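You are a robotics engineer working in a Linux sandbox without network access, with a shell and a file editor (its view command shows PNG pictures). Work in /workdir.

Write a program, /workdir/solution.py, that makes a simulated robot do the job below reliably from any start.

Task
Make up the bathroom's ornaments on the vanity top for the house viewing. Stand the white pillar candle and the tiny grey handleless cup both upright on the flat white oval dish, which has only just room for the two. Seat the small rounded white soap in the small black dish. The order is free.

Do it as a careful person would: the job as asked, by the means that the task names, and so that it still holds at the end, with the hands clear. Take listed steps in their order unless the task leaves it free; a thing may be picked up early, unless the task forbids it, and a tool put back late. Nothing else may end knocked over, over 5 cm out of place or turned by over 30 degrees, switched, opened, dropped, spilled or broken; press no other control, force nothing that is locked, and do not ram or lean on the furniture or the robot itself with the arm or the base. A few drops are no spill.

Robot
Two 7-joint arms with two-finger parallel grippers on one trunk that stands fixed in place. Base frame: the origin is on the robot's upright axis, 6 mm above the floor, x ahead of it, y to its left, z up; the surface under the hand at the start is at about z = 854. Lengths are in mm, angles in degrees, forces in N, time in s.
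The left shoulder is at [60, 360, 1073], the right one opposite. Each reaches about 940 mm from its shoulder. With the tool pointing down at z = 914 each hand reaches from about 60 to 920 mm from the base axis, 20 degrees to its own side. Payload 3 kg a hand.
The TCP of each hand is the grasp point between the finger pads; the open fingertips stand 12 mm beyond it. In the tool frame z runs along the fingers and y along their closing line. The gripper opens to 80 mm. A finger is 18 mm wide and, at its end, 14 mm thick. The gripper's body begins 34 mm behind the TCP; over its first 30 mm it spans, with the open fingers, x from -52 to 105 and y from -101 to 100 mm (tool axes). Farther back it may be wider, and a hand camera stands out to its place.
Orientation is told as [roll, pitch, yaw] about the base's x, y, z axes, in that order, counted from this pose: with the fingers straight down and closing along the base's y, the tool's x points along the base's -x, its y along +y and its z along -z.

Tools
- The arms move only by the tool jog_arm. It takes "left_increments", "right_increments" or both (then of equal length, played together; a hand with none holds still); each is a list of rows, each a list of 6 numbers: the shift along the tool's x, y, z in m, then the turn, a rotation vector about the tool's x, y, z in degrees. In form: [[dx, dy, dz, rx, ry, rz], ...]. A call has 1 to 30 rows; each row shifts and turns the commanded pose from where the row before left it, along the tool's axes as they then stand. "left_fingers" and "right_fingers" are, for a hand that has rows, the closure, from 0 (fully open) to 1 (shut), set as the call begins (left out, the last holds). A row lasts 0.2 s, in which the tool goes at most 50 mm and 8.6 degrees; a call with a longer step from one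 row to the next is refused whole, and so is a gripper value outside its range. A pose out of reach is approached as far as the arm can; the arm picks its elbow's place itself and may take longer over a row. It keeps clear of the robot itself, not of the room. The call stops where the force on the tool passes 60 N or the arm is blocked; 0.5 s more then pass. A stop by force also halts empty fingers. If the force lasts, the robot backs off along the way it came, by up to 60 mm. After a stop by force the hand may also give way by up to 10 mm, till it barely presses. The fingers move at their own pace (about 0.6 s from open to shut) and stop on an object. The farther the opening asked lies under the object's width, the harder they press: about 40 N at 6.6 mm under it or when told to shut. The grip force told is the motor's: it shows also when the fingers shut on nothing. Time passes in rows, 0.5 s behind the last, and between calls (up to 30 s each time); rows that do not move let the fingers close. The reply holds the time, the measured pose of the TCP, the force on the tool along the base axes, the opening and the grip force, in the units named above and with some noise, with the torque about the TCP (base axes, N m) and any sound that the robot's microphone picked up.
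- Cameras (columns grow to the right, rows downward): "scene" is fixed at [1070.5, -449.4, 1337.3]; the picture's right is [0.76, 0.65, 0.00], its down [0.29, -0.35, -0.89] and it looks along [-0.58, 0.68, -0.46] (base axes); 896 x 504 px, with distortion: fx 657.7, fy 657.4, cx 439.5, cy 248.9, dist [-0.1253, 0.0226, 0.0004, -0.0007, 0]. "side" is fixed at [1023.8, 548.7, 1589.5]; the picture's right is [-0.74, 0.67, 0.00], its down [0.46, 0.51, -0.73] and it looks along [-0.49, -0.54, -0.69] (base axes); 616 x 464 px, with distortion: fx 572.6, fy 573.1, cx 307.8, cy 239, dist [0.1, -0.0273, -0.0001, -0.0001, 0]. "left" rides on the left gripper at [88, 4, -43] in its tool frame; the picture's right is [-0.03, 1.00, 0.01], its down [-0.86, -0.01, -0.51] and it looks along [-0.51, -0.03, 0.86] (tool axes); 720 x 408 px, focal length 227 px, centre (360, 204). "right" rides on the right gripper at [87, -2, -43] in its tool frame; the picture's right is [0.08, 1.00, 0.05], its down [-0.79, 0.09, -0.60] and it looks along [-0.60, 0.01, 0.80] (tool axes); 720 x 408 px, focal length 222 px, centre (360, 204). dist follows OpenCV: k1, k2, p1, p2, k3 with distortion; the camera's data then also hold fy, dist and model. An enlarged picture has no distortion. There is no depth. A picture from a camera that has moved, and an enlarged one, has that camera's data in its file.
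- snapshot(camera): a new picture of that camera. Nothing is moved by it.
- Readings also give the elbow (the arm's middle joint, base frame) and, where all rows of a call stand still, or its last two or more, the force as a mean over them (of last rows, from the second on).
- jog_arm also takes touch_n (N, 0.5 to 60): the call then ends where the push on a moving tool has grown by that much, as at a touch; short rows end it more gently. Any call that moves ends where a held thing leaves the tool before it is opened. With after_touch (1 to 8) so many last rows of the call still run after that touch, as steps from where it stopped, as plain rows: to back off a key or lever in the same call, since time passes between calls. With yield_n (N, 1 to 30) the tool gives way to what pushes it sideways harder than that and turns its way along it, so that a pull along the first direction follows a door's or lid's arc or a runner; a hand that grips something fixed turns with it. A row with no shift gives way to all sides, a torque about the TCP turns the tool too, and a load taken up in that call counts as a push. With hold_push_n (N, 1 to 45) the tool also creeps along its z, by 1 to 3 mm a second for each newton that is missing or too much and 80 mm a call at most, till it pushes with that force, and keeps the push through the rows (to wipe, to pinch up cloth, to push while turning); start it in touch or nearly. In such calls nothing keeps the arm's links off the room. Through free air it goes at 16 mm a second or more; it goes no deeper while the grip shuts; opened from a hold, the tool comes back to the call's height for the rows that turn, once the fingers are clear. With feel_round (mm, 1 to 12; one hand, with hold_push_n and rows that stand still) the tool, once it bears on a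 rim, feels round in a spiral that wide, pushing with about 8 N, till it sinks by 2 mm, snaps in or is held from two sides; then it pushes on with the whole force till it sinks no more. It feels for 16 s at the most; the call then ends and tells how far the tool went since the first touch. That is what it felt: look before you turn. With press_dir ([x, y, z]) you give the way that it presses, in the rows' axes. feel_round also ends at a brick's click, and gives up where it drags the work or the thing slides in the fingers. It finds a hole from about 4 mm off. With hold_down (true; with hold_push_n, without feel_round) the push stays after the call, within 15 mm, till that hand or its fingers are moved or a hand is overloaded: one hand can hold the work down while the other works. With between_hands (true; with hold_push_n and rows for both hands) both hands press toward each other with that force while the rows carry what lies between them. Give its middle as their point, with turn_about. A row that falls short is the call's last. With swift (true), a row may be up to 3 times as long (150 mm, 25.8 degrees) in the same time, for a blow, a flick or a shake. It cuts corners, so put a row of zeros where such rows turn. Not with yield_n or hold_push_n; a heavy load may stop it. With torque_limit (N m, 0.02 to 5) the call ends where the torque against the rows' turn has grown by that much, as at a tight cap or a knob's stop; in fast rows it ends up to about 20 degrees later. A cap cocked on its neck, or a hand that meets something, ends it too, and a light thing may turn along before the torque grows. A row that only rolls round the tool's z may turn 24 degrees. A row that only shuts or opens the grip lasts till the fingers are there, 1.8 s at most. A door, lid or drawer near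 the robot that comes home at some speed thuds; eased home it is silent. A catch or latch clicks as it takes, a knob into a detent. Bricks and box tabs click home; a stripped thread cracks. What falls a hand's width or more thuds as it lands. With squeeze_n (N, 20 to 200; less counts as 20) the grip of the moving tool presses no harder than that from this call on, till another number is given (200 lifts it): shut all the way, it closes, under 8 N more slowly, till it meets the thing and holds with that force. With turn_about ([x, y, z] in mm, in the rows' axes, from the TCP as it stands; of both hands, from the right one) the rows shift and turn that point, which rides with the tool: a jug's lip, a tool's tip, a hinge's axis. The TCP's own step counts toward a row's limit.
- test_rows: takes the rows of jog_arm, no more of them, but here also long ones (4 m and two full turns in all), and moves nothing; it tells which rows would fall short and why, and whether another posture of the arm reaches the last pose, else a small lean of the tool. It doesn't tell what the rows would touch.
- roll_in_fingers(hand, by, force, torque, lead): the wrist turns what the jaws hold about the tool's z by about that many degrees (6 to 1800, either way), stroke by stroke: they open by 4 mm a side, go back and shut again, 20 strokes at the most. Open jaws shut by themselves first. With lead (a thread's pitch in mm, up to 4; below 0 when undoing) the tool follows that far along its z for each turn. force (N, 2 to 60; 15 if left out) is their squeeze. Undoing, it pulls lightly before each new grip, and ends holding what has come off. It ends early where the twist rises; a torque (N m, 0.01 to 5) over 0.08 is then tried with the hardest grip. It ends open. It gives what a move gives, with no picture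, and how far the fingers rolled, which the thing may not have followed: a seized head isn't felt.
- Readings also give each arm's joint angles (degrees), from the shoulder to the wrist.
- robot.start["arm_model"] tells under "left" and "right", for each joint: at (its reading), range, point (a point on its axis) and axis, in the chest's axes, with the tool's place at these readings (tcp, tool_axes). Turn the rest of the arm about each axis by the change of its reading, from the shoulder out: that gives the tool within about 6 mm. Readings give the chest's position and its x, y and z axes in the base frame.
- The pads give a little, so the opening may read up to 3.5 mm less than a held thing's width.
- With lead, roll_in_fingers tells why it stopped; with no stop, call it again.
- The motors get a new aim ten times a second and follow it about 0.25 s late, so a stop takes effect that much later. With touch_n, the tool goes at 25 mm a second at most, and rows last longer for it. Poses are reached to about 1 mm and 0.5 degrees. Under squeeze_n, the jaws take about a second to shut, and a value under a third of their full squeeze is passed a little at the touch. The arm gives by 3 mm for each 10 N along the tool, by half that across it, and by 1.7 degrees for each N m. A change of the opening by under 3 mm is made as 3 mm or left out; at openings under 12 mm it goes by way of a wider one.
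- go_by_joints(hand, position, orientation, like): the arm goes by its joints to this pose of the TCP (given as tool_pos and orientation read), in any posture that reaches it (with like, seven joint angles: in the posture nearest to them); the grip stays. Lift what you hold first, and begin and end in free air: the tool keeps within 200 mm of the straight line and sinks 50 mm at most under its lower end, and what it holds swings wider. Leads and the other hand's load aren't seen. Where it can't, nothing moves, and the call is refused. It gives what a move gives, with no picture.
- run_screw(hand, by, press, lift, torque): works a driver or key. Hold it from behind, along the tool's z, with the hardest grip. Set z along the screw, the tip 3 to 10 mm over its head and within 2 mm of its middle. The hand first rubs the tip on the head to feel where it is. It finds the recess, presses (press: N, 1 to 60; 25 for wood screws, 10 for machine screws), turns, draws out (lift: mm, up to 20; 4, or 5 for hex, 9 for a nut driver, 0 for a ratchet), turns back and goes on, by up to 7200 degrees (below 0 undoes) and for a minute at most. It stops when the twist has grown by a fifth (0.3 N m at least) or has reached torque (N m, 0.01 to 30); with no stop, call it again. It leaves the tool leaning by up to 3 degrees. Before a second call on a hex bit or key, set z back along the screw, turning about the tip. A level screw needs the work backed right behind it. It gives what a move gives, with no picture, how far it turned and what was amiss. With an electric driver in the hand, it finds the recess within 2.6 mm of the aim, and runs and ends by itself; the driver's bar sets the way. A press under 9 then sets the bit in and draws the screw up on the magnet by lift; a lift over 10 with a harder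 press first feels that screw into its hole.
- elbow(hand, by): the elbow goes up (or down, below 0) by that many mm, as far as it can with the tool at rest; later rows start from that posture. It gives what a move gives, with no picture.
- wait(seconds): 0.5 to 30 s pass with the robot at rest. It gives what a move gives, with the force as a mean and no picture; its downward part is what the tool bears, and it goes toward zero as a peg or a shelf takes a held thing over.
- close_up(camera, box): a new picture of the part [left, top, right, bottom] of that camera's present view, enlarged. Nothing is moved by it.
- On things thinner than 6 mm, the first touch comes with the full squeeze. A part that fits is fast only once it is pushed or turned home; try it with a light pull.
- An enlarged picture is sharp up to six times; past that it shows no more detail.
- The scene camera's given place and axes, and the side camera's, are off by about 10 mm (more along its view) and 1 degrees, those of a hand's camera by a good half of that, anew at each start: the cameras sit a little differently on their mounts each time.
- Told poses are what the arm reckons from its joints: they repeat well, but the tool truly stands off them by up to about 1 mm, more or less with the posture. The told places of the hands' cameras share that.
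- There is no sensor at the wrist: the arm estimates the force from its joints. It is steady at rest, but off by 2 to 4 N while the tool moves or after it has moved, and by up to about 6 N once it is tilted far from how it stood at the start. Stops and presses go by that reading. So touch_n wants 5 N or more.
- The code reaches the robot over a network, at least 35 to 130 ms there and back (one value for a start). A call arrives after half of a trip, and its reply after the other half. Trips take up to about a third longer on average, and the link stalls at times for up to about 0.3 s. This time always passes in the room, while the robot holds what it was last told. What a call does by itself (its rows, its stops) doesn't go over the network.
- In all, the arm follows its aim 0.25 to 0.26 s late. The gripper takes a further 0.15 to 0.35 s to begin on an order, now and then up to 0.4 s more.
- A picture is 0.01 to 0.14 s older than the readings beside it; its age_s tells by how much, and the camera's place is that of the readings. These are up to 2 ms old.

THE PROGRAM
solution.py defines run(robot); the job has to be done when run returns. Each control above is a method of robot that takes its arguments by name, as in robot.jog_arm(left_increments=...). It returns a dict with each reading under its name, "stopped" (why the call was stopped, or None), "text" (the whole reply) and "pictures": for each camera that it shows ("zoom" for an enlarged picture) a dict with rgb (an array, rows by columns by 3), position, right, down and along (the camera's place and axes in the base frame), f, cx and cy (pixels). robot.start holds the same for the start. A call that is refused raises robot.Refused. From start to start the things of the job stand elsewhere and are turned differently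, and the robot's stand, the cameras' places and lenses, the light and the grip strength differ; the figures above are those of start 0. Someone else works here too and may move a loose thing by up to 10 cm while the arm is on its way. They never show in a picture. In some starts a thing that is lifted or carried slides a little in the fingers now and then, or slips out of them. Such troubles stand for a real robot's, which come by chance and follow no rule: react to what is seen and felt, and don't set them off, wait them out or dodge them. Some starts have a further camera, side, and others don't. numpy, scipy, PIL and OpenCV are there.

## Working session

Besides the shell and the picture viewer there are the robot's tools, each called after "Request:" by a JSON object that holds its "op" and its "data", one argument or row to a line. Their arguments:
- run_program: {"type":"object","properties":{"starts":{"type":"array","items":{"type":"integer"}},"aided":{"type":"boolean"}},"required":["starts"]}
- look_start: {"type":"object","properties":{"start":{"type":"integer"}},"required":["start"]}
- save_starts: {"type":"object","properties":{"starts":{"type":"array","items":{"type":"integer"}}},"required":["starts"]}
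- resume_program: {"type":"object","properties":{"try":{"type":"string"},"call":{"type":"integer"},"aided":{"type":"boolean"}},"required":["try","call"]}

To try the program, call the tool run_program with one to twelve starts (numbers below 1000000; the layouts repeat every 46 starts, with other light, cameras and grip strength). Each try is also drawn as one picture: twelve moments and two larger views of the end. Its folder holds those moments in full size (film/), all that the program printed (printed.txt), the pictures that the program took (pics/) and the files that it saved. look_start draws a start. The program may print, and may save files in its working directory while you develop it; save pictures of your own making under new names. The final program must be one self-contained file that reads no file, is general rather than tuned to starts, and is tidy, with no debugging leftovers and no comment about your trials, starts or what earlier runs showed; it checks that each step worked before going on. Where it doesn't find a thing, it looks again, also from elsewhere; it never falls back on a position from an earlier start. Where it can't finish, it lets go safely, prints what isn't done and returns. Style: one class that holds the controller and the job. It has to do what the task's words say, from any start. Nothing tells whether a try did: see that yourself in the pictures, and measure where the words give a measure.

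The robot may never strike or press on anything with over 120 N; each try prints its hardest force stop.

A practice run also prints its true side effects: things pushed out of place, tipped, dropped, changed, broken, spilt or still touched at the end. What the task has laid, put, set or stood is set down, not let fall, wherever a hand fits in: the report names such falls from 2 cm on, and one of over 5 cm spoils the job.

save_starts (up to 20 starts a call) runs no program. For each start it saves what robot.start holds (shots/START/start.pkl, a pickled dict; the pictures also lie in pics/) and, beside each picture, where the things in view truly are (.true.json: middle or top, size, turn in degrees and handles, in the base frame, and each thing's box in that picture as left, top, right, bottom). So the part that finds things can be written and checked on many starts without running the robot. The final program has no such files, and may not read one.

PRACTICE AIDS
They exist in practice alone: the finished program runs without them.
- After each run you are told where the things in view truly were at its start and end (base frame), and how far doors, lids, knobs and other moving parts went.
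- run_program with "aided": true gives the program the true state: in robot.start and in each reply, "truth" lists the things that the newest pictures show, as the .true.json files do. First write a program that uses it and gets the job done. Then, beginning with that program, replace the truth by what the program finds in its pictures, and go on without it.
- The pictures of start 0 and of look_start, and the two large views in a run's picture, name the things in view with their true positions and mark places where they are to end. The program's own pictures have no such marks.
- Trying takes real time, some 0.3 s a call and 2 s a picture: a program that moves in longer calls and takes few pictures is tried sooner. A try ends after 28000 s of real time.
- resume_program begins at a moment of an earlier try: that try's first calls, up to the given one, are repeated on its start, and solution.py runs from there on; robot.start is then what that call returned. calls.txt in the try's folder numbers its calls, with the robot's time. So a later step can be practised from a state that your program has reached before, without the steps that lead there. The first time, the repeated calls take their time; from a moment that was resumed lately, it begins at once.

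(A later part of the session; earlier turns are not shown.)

View /workdir/runs/019_start110/film.png

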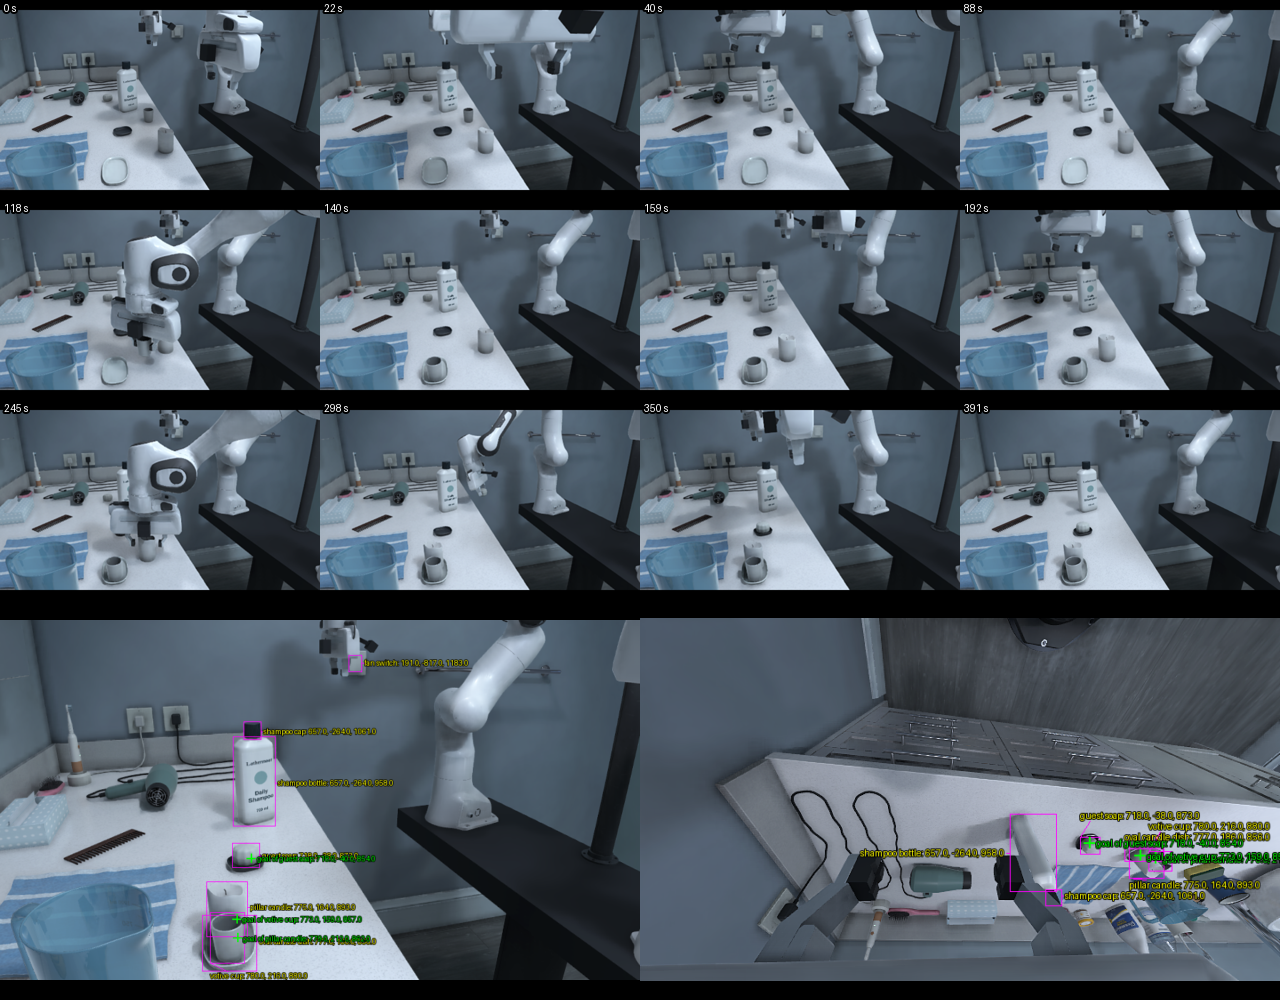

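Request:
{"op": "run_program", "data": {
  "starts": [31,32,33,34,35,36,37,38,39,40]
}}

```text
start 31: the program ran to its end; ended at 317 s after 397 calls; force stops 0; side effects: none; picture: runs/020_start31/film.png
truly, at the start (base frame, mm): pillar candle middle [572.0, 168.0, 904.0], turned 99.0 degrees; oval candle dish middle [665.0, -136.0, 872.0], turned 171.0 degrees; votive cup middle [844.0, -189.0, 892.0], turned 74.0 degrees; guest soap middle [566.0, 34.0, 885.0], turned -45.0 degrees; guest soap dish top [754.0, 26.0, 870.0], turned 9.0 degrees; toilet roll middle [606.0, -367.0, 912.0], turned -115.0 degrees; funnel middle [620.0, 365.0, 929.0], turned 23.0 degrees; small soap dish middle [754.0, 26.0, 872.0], turned 9.0 degrees; measuring jug middle [898.0, 372.0, 939.0], turned -40.0 degrees
truly, at the end (base frame, mm): pillar candle middle [642.0, -132.0, 908.0], turned 101.0 degrees; oval candle dish middle [665.0, -135.0, 872.0], turned 171.0 degrees; votive cup middle [694.0, -141.0, 896.0], turned 73.0 degrees; guest soap middle [754.0, 25.0, 889.0], turned -37.0 degrees; guest soap dish top [754.0, 26.0, 870.0], turned 9.0 degrees; toilet roll middle [606.0, -367.0, 912.0], turned -115.0 degrees; fan switch middle [248.0, -806.0, 1199.0], turned to -7.0 degrees (shut -7.0, open 7.0); funnel middle [620.0, 365.0, 929.0], turned 23.0 degrees
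truly, parts that move: fan switch turns from -7 (shut) to 7 (open) degrees: -7 at the start, -7 to -7 on the way, -7 at the end; hair dryer switch slides from 0 (shut) to 18 (open) mm: -0 at the start, -0 to -0 on the way, -0 at the end; top left vanity drawer slides from 0 (shut) to 615 (open) mm: 0 at the start, 0 to 0 on the way, 0 at the end; spray bottle trigger turns from 0 (shut) to 20 (open) degrees: -0 at the start, -0 to -0 on the way, -0 at the end; top right vanity drawer slides from 0 (shut) to 615 (open) mm: 0 at the start, 0 to 0 on the way, 0 at the end; second left vanity drawer slides from 0 (shut) to 615 (open) mm: 0 at the start, 0 to 0 on the way, 0 at the end; third left vanity drawer slides from 0 (shut) to 615 (open) mm: 0 at the start, 0 to 0 on the way, 0 at the end

start 32: the program ran to its end; ended at 406 s after 541 calls; force stops 0; side effects: none; picture: runs/020_start32/film.png
truly, at the start (base frame, mm): pillar candle middle [620.0, -225.0, 907.0], turned 71.0 degrees; oval candle dish middle [679.0, -83.0, 875.0], turned 24.0 degrees; votive cup middle [554.0, 259.0, 895.0], turned 172.0 degrees; guest soap middle [543.0, -289.0, 888.0], turned -174.0 degrees; guest soap dish top [809.0, -218.0, 873.0], turned -143.0 degrees; body lotion pump bottle pump middle [594.0, 153.0, 1067.0], slid to -0.0 (shut 0.0, open 13.0); body lotion pump bottle middle [600.0, 145.0, 957.0], turned -49.0 degrees; measuring jug middle [933.0, 310.0, 941.0], turned -52.0 degrees; face cloth middle [967.0, 73.0, 872.0], its own corners [[1111.0, -76.0, 872.0], [1116.0, 207.0, 873.0], [831.0, 217.0, 872.0], [826.0, -65.0, 873.0]], 100% lying open; small soap dish middle [809.0, -218.0, 875.0], turned -143.0 degrees; top left vanity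 drawer middle [832.0, 46.0, 750.0], slid to 0.0 (shut 0.0, open 615.0)
truly, at the end (base frame, mm): pillar candle middle [700.0, -74.0, 911.0], turned 69.0 degrees; oval candle dish middle [679.0, -84.0, 875.0], turned 24.0 degrees; votive cup middle [652.0, -96.0, 899.0], turned 174.0 degrees; guest soap middle [808.0, -218.0, 892.0], turned -171.0 degrees; guest soap dish top [809.0, -218.0, 873.0], turned -143.0 degrees; body lotion pump bottle pump middle [594.0, 153.0, 1067.0], slid to -0.0 (shut 0.0, open 13.0)
truly, parts that move: body lotion pump bottle pump slides from 0 (shut) to 13 (open) mm: -0 at the start, -0 to -0 on the way, -0 at the end; top left vanity drawer slides from 0 (shut) to 615 (open) mm: 0 at the start, 0 to 0 on the way, 0 at the end; hair dryer switch slides from 0 (shut) to 18 (open) mm: -0 at the start, -0 to -0 on the way, -0 at the end; spray bottle trigger turns from 0 (shut) to 20 (open) degrees: -0 at the start, -0 to -0 on the way, -0 at the end; top right vanity drawer slides from 0 (shut) to 615 (open) mm: 0 at the start, 0 to 0 on the way, 0 at the end; second left vanity drawer slides from 0 (shut) to 615 (open) mm: 0 at the start, 0 to 0 on the way, 0 at the end
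Looking again: the cup is not where it should be.

start 33: the program did not end by itself; ended at 51 s after 120 calls; force stops 0; side effects: none; picture: runs/020_start33/film.png
truly, at the start (base frame, mm): pillar candle middle [569.0, 140.0, 890.0], turned -56.0 degrees; oval candle dish middle [761.0, 71.0, 857.0], turned -81.0 degrees; votive cup middle [642.0, -29.0, 877.0], turned -89.0 degrees; guest soap middle [746.0, 229.0, 870.0], turned -5.0 degrees; guest soap dish top [794.0, -151.0, 855.0], turned 112.0 degrees; lid middle [657.0, -139.0, 981.0], turned 96.0 degrees; funnel middle [662.0, 409.0, 914.0], turned 41.0 degrees; medicine bottle middle [657.0, -139.0, 919.0], turned 96.0 degrees; small soap dish middle [794.0, -151.0, 857.0], turned 112.0 degrees; measuring jug middle [875.0, 542.0, 924.0], turned -54.0 degrees; face cloth middle [947.0, 268.0, 854.0], its own corners [[1112.0, 143.0, 854.0], [1074.0, 423.0, 856.0], [791.0, 389.0, 854.0], [829.0, 110.0, 856.0]], 100% lying open
truly, at the end (base frame, mm): pillar candle middle [569.0, 140.0, 890.0], turned -56.0 degrees; oval candle dish middle [761.0, 71.0, 857.0], turned -81.0 degrees; votive cup middle [642.0, -29.0, 877.0], turned -89.0 degrees; guest soap middle [746.0, 229.0, 870.0], turned -5.0 degrees; guest soap dish top [794.0, -151.0, 855.0], turned 112.0 degrees; lid middle [657.0, -139.0, 981.0], turned 96.0 degrees; measuring jug middle [875.0, 542.0, 924.0], turned -54.0 degrees; medicine bottle middle [657.0, -139.0, 919.0], turned 96.0 degrees; small soap dish middle [794.0, -151.0, 857.0], turned 112.0 degrees; funnel middle [662.0, 409.0, 914.0], turned 41.0 degrees; sponge middle [789.0, 662.0, 868.0]; wide-tooth comb middle [977.0, -31.0, 854.0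], turned -24.0 degrees; hair dryer middle [994.0, -270.0, 881.0], turned 97.0 degrees; spray bottle middle [1089.0, 585.0, 986.0], turned -14.0 degrees; face cloth middle [947.0, 268.0, 854.0], its own corners [[1112.0, 143.0, 854.0], [1074.0, 423.0, 856.0], [791.0, 389.0, 854.0], [829.0, 110.0, 856.0]], 100% lying open; hair dryer switch middle [1019.0, -310.0, 899.0], slid to -0.0 (shut 0.0, open 18.0)
truly, parts that move: fan switch turns from -7 (shut) to 7 (open) degrees: -7 at the start, -7 to -7 on the way, -7 at the end; hair dryer switch slides from 0 (shut) to 18 (open) mm: -0 at the start, -0 to -0 on the way, -0 at the end; top left vanity drawer slides from 0 (shut) to 615 (open) mm: 0 at the start, 0 to 0 on the way, 0 at the end

start 34: the program ran to its end; ended at 606 s after 811 calls; force stops 0; side effects: none; picture: runs/020_start34/film.png
truly, at the start (base frame, mm): pillar candle middle [579.0, 247.0, 892.0], turned -7.0 degrees; oval candle dish middle [610.0, -172.0, 860.0], turned -117.0 degrees; votive cup middle [558.0, -316.0, 880.0], turned 176.0 degrees; guest soap middle [755.0, -185.0, 873.0], turned 137.0 degrees; guest soap dish top [703.0, 39.0, 858.0], turned 155.0 degrees; small soap dish middle [703.0, 39.0, 860.0], turned 155.0 degrees
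truly, at the end (base frame, mm): pillar candle middle [620.0, -151.0, 896.0], turned -9.0 degrees; oval candle dish middle [611.0, -171.0, 860.0], turned -117.0 degrees; votive cup middle [598.0, -198.0, 884.0], turned 176.0 degrees; guest soap middle [703.0, 39.0, 877.0], turned 142.0 degrees; guest soap dish top [703.0, 39.0, 858.0], turned 155.0 degrees; fan switch middle [170.0, -776.0, 1187.0], turned to -7.0 degrees (shut -7.0, open 7.0)
truly, parts that move: fan switch turns from -7 (shut) to 7 (open) degrees: -7 at the start, -7 to -7 on the way, -7 at the end; hair dryer switch slides from 0 (shut) to 18 (open) mm: -0 at the start, -0 to -0 on the way, -0 at the end; top left vanity drawer slides from 0 (shut) to 615 (open) mm: 0 at the start, 0 to 0 on the way, 0 at the end; toothbrush button slides from 0 (shut) to 2 (open) mm: -0 at the start, -0 to -0 on the way, -0 at the end; spray bottle trigger turns from 0 (shut) to 20 (open) degrees: -0 at the start, -0 to -0 on the way, -0 at the end; top right vanity drawer slides from 0 (shut) to 615 (open) mm: 0 at the start, 0 to 0 on the way, 0 at the end; second left vanity drawer slides from 0 (shut) to 615 (open) mm: 0 at the start, 0 to 0 on the way, 0 at the end; third left vanity drawer slides from 0 (shut) to 615 (open) mm: 0 at the start, 0 to 0 on the way, 0 at the end
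Looking again: the candle slipped out of the fingers.
Looking again: the candle slipped out of the fingers.

start 35: the program ran to its end; ended at 323 s after 396 calls; force stops 0; side effects: none; picture: runs/020_start35/film.png
truly, at the start (base frame, mm): pillar candle middle [659.0, -106.0, 892.0], turned 93.0 degrees; oval candle dish middle [786.0, 246.0, 860.0], turned 63.0 degrees; votive cup middle [813.0, 116.0, 880.0], turned 172.0 degrees; guest soap middle [688.0, -177.0, 873.0], turned -112.0 degrees; guest soap dish top [575.0, -124.0, 858.0], turned 73.0 degrees; body lotion pump bottle pump middle [627.0, 245.0, 1053.0], slid to -0.0 (shut 0.0, open 13.0); body lotion pump bottle middle [631.0, 236.0, 943.0], turned -62.0 degrees; small soap dish middle [575.0, -124.0, 860.0], turned 73.0 degrees; toilet roll middle [753.0, 508.0, 903.0], turned 119.0 degrees; measuring jug middle [953.0, 327.0, 927.0], turned -115.0 degrees
truly, at the end (base frame, mm): pillar candle middle [796.0, 265.0, 896.0], turned 153.0 degrees; oval candle dish middle [786.0, 246.0, 860.0], turned 63.0 degrees; votive cup middle [773.0, 219.0, 884.0], turned -35.0 degrees; guest soap middle [575.0, -125.0, 877.0], turned -118.0 degrees; guest soap dish top [575.0, -123.0, 858.0], turned 73.0 degrees; body lotion pump bottle pump middle [627.0, 245.0, 1053.0], slid to -0.0 (shut 0.0, open 13.0); fan switch middle [212.0, -788.0, 1187.0], turned to -7.0 degrees (shut -7.0, open 7.0); body lotion pump bottle middle [631.0, 236.0, 943.0], turned -62.0 degrees
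truly, parts that move: body lotion pump bottle pump slides from 0 (shut) to 13 (open) mm: -0 at the start, -0 to -0 on the way, -0 at the end; fan switch turns from -7 (shut) to 7 (open) degrees: -7 at the start, -7 to -7 on the way, -7 at the end; hair dryer switch slides from 0 (shut) to 18 (open) mm: -0 at the start, -0 to -0 on the way, -0 at the end; top right vanity drawer slides from 0 (shut) to 615 (open) mm: 0 at the start, 0 to 0 on the way, 0 at the end; spray bottle trigger turns from 0 (shut) to 20 (open) degrees: -0 at the start, -0 to -0 on the way, -0 at the end; top left vanity drawer slides from 0 (shut) to 615 (open) mm: 0 at the start, 0 to 0 on the way, 0 at the end; second left vanity drawer slides from 0 (shut) to 615 (open) mm: 0 at the start, 0 to 0 on the way, 0 at the end

start 36: the program did not end by itself; ended at 53 s after 121 calls; force stops 0; side effects: none; picture: runs/020_start36/film.png
truly, at the start (base frame, mm): pillar candle middle [621.0, -13.0, 895.0], turned 88.0 degrees; oval candle dish middle [769.0, 84.0, 862.0], turned -171.0 degrees; votive cup middle [726.0, -138.0, 882.0], turned 75.0 degrees; guest soap middle [813.0, 328.0, 875.0], turned 88.0 degrees; guest soap dish top [630.0, 88.0, 860.0], turned -57.0 degrees; body lotion pump bottle pump middle [649.0, 279.0, 1055.0], slid to -0.0 (shut 0.0, open 13.0); body lotion pump bottle middle [645.0, 270.0, 945.0], turned -118.0 degrees; small soap dish middle [630.0, 88.0, 862.0], turned -57.0 degrees
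truly, at the end (base frame, mm): pillar candle middle [621.0, -13.0, 895.0], turned 88.0 degrees; oval candle dish middle [769.0, 84.0, 862.0], turned -171.0 degrees; votive cup middle [726.0, -138.0, 882.0], turned 75.0 degrees; guest soap middle [813.0, 328.0, 875.0], turned 88.0 degrees; guest soap dish top [630.0, 88.0, 860.0], turned -57.0 degrees; body lotion pump bottle pump middle [649.0, 279.0, 1055.0], slid to -0.0 (shut 0.0, open 13.0); measuring jug middle [893.0, 482.0, 929.0], turned -75.0 degrees; body lotion pump bottle middle [645.0, 270.0, 945.0], turned -118.0 degrees; sponge middle [885.0, 635.0, 873.0]; small soap dish middle [630.0, 88.0, 862.0], turned -57.0 degrees; wide-tooth comb middle [1028.0, -59.0, 859.0], turned -96.0 degrees; rubber duck middle [1027.0, 601.0, 894.0], turned -127.0 degrees; rinsing cup middle [880.0, 744.0, 896.0], turned -167.0 degrees; hair dryer middle [1024.0, -329.0, 886.0], turned 93.0 degrees; spray bottle middle [1171.0, 518.0, 991.0], turned -17.0 degrees; face cloth middle [1010.0, 211.0, 859.0], its own corners [[1167.0, 75.0, 859.0], [1146.0, 357.0, 861.0], [862.0, 341.0, 859.0], [883.0, 59.0, 861.0]], 100% lying open
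truly, parts that move: body lotion pump bottle pump slides from 0 (shut) to 13 (open) mm: -0 at the start, -0 to -0 on the way, -0 at the end; hair dryer switch slides from 0 (shut) to 18 (open) mm: -0 at the start, -0 to -0 on the way, -0 at the end

start 37: the program ran to its end; ended at 430 s after 534 calls; force stops 0; side effects: none; picture: runs/020_start37/film.png
truly, at the start (base frame, mm): pillar candle middle [602.0, 277.0, 891.0], turned 162.0 degrees; oval candle dish middle [788.0, 251.0, 859.0], turned 176.0 degrees; votive cup middle [665.0, -232.0, 879.0], turned -8.0 degrees; guest soap middle [874.0, -39.0, 872.0], turned 144.0 degrees; guest soap dish top [708.0, 72.0, 857.0], turned 128.0 degrees; lid middle [669.0, -88.0, 944.0], turned -17.0 degrees; pill bottle middle [669.0, -88.0, 901.0], turned -17.0 degrees; toilet roll middle [668.0, 466.0, 899.0], turned 71.0 degrees; box of bandages middle [871.0, -225.0, 906.0], turned -167.0 degrees; small soap dish middle [708.0, 72.0, 859.0], turned 128.0 degrees
truly, at the end (base frame, mm): pillar candle middle [810.0, 250.0, 895.0], turned 145.0 degrees; oval candle dish middle [789.0, 251.0, 859.0], turned 176.0 degrees; votive cup middle [759.0, 253.0, 883.0], turned -4.0 degrees; guest soap middle [708.0, 71.0, 876.0], turned 77.0 degrees; guest soap dish top [708.0, 72.0, 857.0], turned 128.0 degrees; toilet roll middle [668.0, 466.0, 899.0], turned 71.0 degrees
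truly, parts that move: hair dryer switch slides from 0 (shut) to 18 (open) mm: -0 at the start, -0 to -0 on the way, -0 at the end; spray bottle trigger turns from 0 (shut) to 20 (open) degrees: -0 at the start, -0 to -0 on the way, -0 at the end; top right vanity drawer slides from 0 (shut) to 615 (open) mm: 0 at the start, 0 to 0 on the way, 0 at the end; top left vanity drawer slides from 0 (shut) to 615 (open) mm: 0 at the start, 0 to 0 on the way, 0 at the end; second left vanity drawer slides from 0 (shut) to 615 (open) mm: 0 at the start, 0 to 0 on the way, 0 at the end
Looking again: the cup is not where it should be.

start 38: the program ran to its end; ended at 282 s after 395 calls; force stops 0; side effects: none; picture: runs/020_start38/film.png
truly, at the start (base frame, mm): pillar candle middle [615.0, 25.0, 898.0], turned 88.0 degrees; oval candle dish middle [776.0, 263.0, 865.0], turned -123.0 degrees; votive cup middle [697.0, 430.0, 885.0], turned -176.0 degrees; guest soap middle [655.0, -142.0, 878.0], turned -4.0 degrees; guest soap dish top [770.0, -2.0, 863.0], turned 137.0 degrees; small soap dish middle [770.0, -2.0, 865.0], turned 137.0 degrees; box of gauze pads middle [921.0, -136.0, 912.0], turned -44.0 degrees
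truly, at the end (base frame, mm): pillar candle middle [788.0, 282.0, 902.0], turned 89.0 degrees; oval candle dish middle [777.0, 263.0, 865.0], turned -123.0 degrees; votive cup middle [760.0, 239.0, 889.0], turned -177.0 degrees; guest soap middle [771.0, -3.0, 882.0], turned -15.0 degrees; guest soap dish top [770.0, -2.0, 863.0], turned 137.0 degrees; fan switch middle [307.0, -730.0, 1193.0], turned to -7.0 degrees (shut -7.0, open 7.0)
truly, parts that move: fan switch turns from -7 (shut) to 7 (open) degrees: -7 at the start, -7 to -7 on the way, -7 at the end; hair dryer switch slides from 0 (shut) to 18 (open) mm: -0 at the start, -0 to -0 on the way, -0 at the end; top right vanity drawer slides from 0 (shut) to 615 (open) mm: 0 at the start, 0 to 0 on the way, 0 at the end; top left vanity drawer slides from 0 (shut) to 615 (open) mm: 0 at the start, 0 to 0 on the way, 0 at the end; second left vanity drawer slides from 0 (shut) to 615 (open) mm: 0 at the start, 0 to 0 on the way, 0 at the end; third left vanity drawer slides from 0 (shut) to 615 (open) mm: 0 at the start, 0 to 0 on the way, 0 at the end

start 39: the program did not end by itself; ended at 55 s after 120 calls; force stops 0; side effects: none; picture: runs/020_start39/film.png
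truly, at the start (base frame, mm): pillar candle middle [631.0, -53.0, 906.0], turned 89.0 degrees; oval candle dish middle [706.0, 201.0, 874.0], turned -145.0 degrees; votive cup middle [760.0, -287.0, 894.0], turned 116.0 degrees; guest soap middle [657.0, 333.0, 887.0], turned -10.0 degrees; guest soap dish top [604.0, -148.0, 872.0], turned -97.0 degrees; small soap dish middle [604.0, -148.0, 874.0], turned -97.0 degrees; hair dryer middle [980.0, -309.0, 898.0], turned 96.0 degrees
truly, at the end (base frame, mm): pillar candle middle [631.0, -53.0, 906.0], turned 89.0 degrees; oval candle dish middle [706.0, 201.0, 874.0], turned -145.0 degrees; votive cup middle [760.0, -287.0, 894.0], turned 116.0 degrees; guest soap middle [657.0, 333.0, 887.0], turned -10.0 degrees; guest soap dish top [604.0, -148.0, 872.0], turned -97.0 degrees; measuring jug middle [891.0, 471.0, 940.0], turned -111.0 degrees; spray bottle trigger middle [1048.0, 553.0, 1093.0], turned to -0.0 degrees (shut 0.0, open 20.0); sponge middle [784.0, 625.0, 884.0]; wide-tooth comb middle [969.0, -74.0, 870.0], turned 157.0 degrees; rubber duck middle [936.0, 620.0, 905.0], turned -124.0 degrees; small soap dish middle [604.0, -148.0, 874.0], turned -97.0 degrees; spray bottle middle [1084.0, 544.0, 1003.0], turned -14.0 degrees; hair dryer middle [980.0, -309.0, 898.0], turned 96.0 degrees; face cloth middle [938.0, 229.0, 871.0], its own corners [[1102.0, 102.0, 871.0], [1067.0, 382.0, 872.0], [784.0, 352.0, 871.0], [819.0, 71.0, 872.0]], 100% lying open; rinsing cup middle [781.0, 755.0, 908.0], turned -164.0 degrees; hair dryer switch middle [1004.0, -350.0, 915.0], slid to -0.0 (shut 0.0, open 18.0)
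truly, parts that move: fan switch turns from -7 (shut) to 7 (open) degrees: -7 at the start, -7 to -7 on the way, -7 at the end; spray bottle trigger turns from 0 (shut) to 20 (open) degrees: -0 at the start, -0 to -0 on the way, -0 at the end; hair dryer switch slides from 0 (shut) to 18 (open) mm: -0 at the start, -0 to -0 on the way, -0 at the end; top left vanity drawer slides from 0 (shut) to 615 (open) mm: 0 at the start, 0 to 0 on the way, 0 at the end; top right vanity drawer slides from 0 (shut) to 615 (open) mm: 0 at the start, 0 to 0 on the way, 0 at the end

start 40: the program ran to its end; ended at 358 s after 527 calls; force stops 0; side effects: none; picture: runs/020_start40/film.png
truly, at the start (base frame, mm): pillar candle middle [551.0, -120.0, 895.0], turned 74.0 degrees; oval candle dish middle [641.0, 63.0, 862.0], turned -118.0 degrees; votive cup middle [779.0, 96.0, 883.0], turned 83.0 degrees; guest soap middle [658.0, -311.0, 876.0], turned 110.0 degrees; guest soap dish top [744.0, -117.0, 861.0], turned 129.0 degrees; toilet roll middle [653.0, 348.0, 907.0], turned -55.0 degrees; small soap dish middle [744.0, -117.0, 862.0], turned 129.0 degrees; box of bandages middle [789.0, 270.0, 909.0], turned -101.0 degrees; hair dryer middle [919.0, -450.0, 887.0], turned 84.0 degrees
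truly, at the end (base frame, mm): pillar candle middle [629.0, 44.0, 899.0], turned 69.0 degrees; oval candle dish middle [640.0, 64.0, 862.0], turned -118.0 degrees; votive cup middle [654.0, 90.0, 887.0], turned 84.0 degrees; guest soap middle [743.0, -116.0, 880.0], turned 105.0 degrees; guest soap dish top [744.0, -118.0, 861.0], turned 129.0 degrees; fan switch middle [156.0, -746.0, 1190.0], turned to -7.0 degrees (shut -7.0, open 7.0); toilet roll middle [653.0, 348.0, 907.0], turned -55.0 degrees
truly, parts that move: fan switch turns from -7 (shut) to 7 (open) degrees: -7 at the start, -7 to -7 on the way, -7 at the end; hair dryer switch slides from 0 (shut) to 18 (open) mm: -0 at the start, -0 to -0 on the way, -0 at the end; top left vanity drawer slides from 0 (shut) to 615 (open) mm: 0 at the start, 0 to 0 on the way, 0 at the end; second left vanity drawer slides from 0 (shut) to 615 (open) mm: 0 at the start, 0 to 0 on the way, 0 at the end; third left vanity drawer slides from 0 (shut) to 615 (open) mm: 0 at the start, 0 to 0 on the way, 0 at the end; top right vanity drawer slides from 0 (shut) to 615 (open) mm: 0 at the start, 0 to 0 on the way, 0 at the end; second right vanity drawer slides from 0 (shut) to 615 (open) mm: 0 at the start, 0 to 0 on the way, 0 at the end
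Looking again: the candle is not where it should be.
```

```bash
cd /workdir && for s in 33 36 39; do echo "== $s"; ls -la --time-style=full-iso runs/020_start$s | head -12; echo "-- printed:"; head -20 runs/020_start$s/printed.txt; tail -3 runs/020_start$s/calls.txt | cut -c1-200; done; for s in 31 32 33 34 35 36 37 38 39 40; do d=runs/020_start$s; echo $s $(ls --time-style=+%T -ltr $d/pics | sed -n '2p;$p' | awk '{print $6,$7}') end $(stat -c %y $d/film.png | cut -c12-19); done; free -m; cat /sys/fs/cgroup/memory.max /sys/fs/cgroup/memory.peak /sys/fs/cgroup/memory.events 2>&1; dmesg 2>&1 | tail -20; df -h /workdir /tmp; ps aux --sort=-rss | head -8 | cut -c1-200
```

```text
== 33
total 1356
drwxr-xr-x  4 agent agent    4096 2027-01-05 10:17:39.558125517 +0000 .
drwxr-xr-x 57 agent agent    4096 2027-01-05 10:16:19.274121679 +0000 ..
-rw-r--r--  1 agent agent    2265 1970-01-01 00:00:00.000000000 +0000 calls.txt
drwxr-xr-x  2 agent agent    4096 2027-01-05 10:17:39.230125502 +0000 film
-rw-r--r--  1 agent agent 1289336 1970-01-01 00:00:00.000000000 +0000 film.png
drwxr-xr-x  2 agent agent   12288 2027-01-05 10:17:03.825134742 +0000 pics
-rw-r--r--  1 agent agent       0 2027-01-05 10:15:40.274378202 +0000 printed.txt
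-rw-r--r--  1 agent agent   66647 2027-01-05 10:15:39.984612760 +0000 solution.py
-- printed:
118 50.3 s close_up
119 50.4 s close_up
120 50.5 s close_up
== 36
total 1472
drwxr-xr-x  4 agent agent    4096 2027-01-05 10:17:34.298125266 +0000 .
drwxr-xr-x 57 agent agent    4096 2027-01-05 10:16:19.274121679 +0000 ..
-rw-r--r--  1 agent agent    2296 1970-01-01 00:00:00.000000000 +0000 calls.txt
drwxr-xr-x  2 agent agent    4096 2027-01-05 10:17:33.758125240 +0000 film
-rw-r--r--  1 agent agent 1406935 1970-01-01 00:00:00.000000000 +0000 film.png
drwxr-xr-x  2 agent agent   12288 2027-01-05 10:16:04.571540838 +0000 pics
-rw-r--r--  1 agent agent       0 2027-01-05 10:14:36.884897335 +0000 printed.txt
-rw-r--r--  1 agent agent   66647 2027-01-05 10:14:36.603322835 +0000 solution.py
-- printed:
119 52.8 s close_up
120 52.9 s close_up
121 53.0 s close_up
== 39
total 1492
drwxr-xr-x  4 agent agent    4096 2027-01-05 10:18:59.970129362 +0000 .
drwxr-xr-x 57 agent agent    4096 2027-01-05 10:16:19.274121679 +0000 ..
-rw-r--r--  1 agent agent    2265 1970-01-01 00:00:00.000000000 +0000 calls.txt
drwxr-xr-x  2 agent agent    4096 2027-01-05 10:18:59.766129352 +0000 film
-rw-r--r--  1 agent agent 1428746 1970-01-01 00:00:00.000000000 +0000 film.png
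drwxr-xr-x  2 agent agent   12288 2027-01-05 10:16:48.298237835 +0000 pics
-rw-r--r--  1 agent agent       0 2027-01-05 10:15:18.426756067 +0000 printed.txt
-rw-r--r--  1 agent agent   66647 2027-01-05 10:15:18.115444483 +0000 solution.py
-- printed:
118 54.9 s close_up
119 55.0 s close_up
120 55.1 s close_up
31 00:00:00 426_zoom.png 00:00:00 000_left.json end 00:00:00
32 00:00:00 571_zoom.png 00:00:00 000_left.json end 00:00:00
33 00:00:00 127_zoom.png 00:00:00 000_left.json end 00:00:00
34 00:00:00 849_zoom.png 00:00:00 000_left.json end 00:00:00
35 00:00:00 423_zoom.png 00:00:00 000_left.json end 00:00:00
36 00:00:00 129_zoom.png 00:00:00 000_left.json end 00:00:00
37 00:00:00 565_zoom.png 00:00:00 000_left.json end 00:00:00
38 00:00:00 419_zoom.png 00:00:00 000_left.json end 00:00:00
39 00:00:00 129_zoom.png 00:00:00 000_left.json end 00:00:00
40 00:00:00 554_zoom.png 00:00:00 000_left.json end 00:00:00
               total        used        free      shared  buff/cache   available
Mem:            3983         362        3433          13         419        3621
Swap:              0           0           0
cat: /sys/fs/cgroup/memory.max: No such file or directory
cat: /sys/fs/cgroup/memory.peak: No such file or directory
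cat: /sys/fs/cgroup/memory.events: No such file or directory
bash: line 193: dmesg: command not found
Filesystem      Size  Used Avail Use% Mounted on
/dev/vda        252G   18G   64G  22% /
/dev/vda        252G   18G   64G  22% /
USER       PID %CPU %MEM    VSZ   RSS TTY      STAT START   TIME COMMAND
root         1  0.7  0.3  66508 14092 ?        S<Ll 02:33   3:35 /process_api --firecracker-init --addr 0.0.0.0:2024 --max-ws-buffer-size 32768 --block-local-connections --log-vsock-port 5002 --contro
agent     6180  0.0  0.1   7112  4212 ?        R    10:32   0:00 ps aux --sort=-rss
agent      452  0.0  0.0   6148  3372 ?        Ss   02:33   0:00 bash /dev/fd/3
agent     6087  0.0  0.0   6148  3364 ?        S    10:32   0:00 bash /dev/fd/3
agent     6182  0.0  0.0   7696  3356 ?        S    10:32   0:00 cut -c1-200
agent     6181  0.0  0.0   7696  3204 ?        S    10:32   0:00 head -8
```

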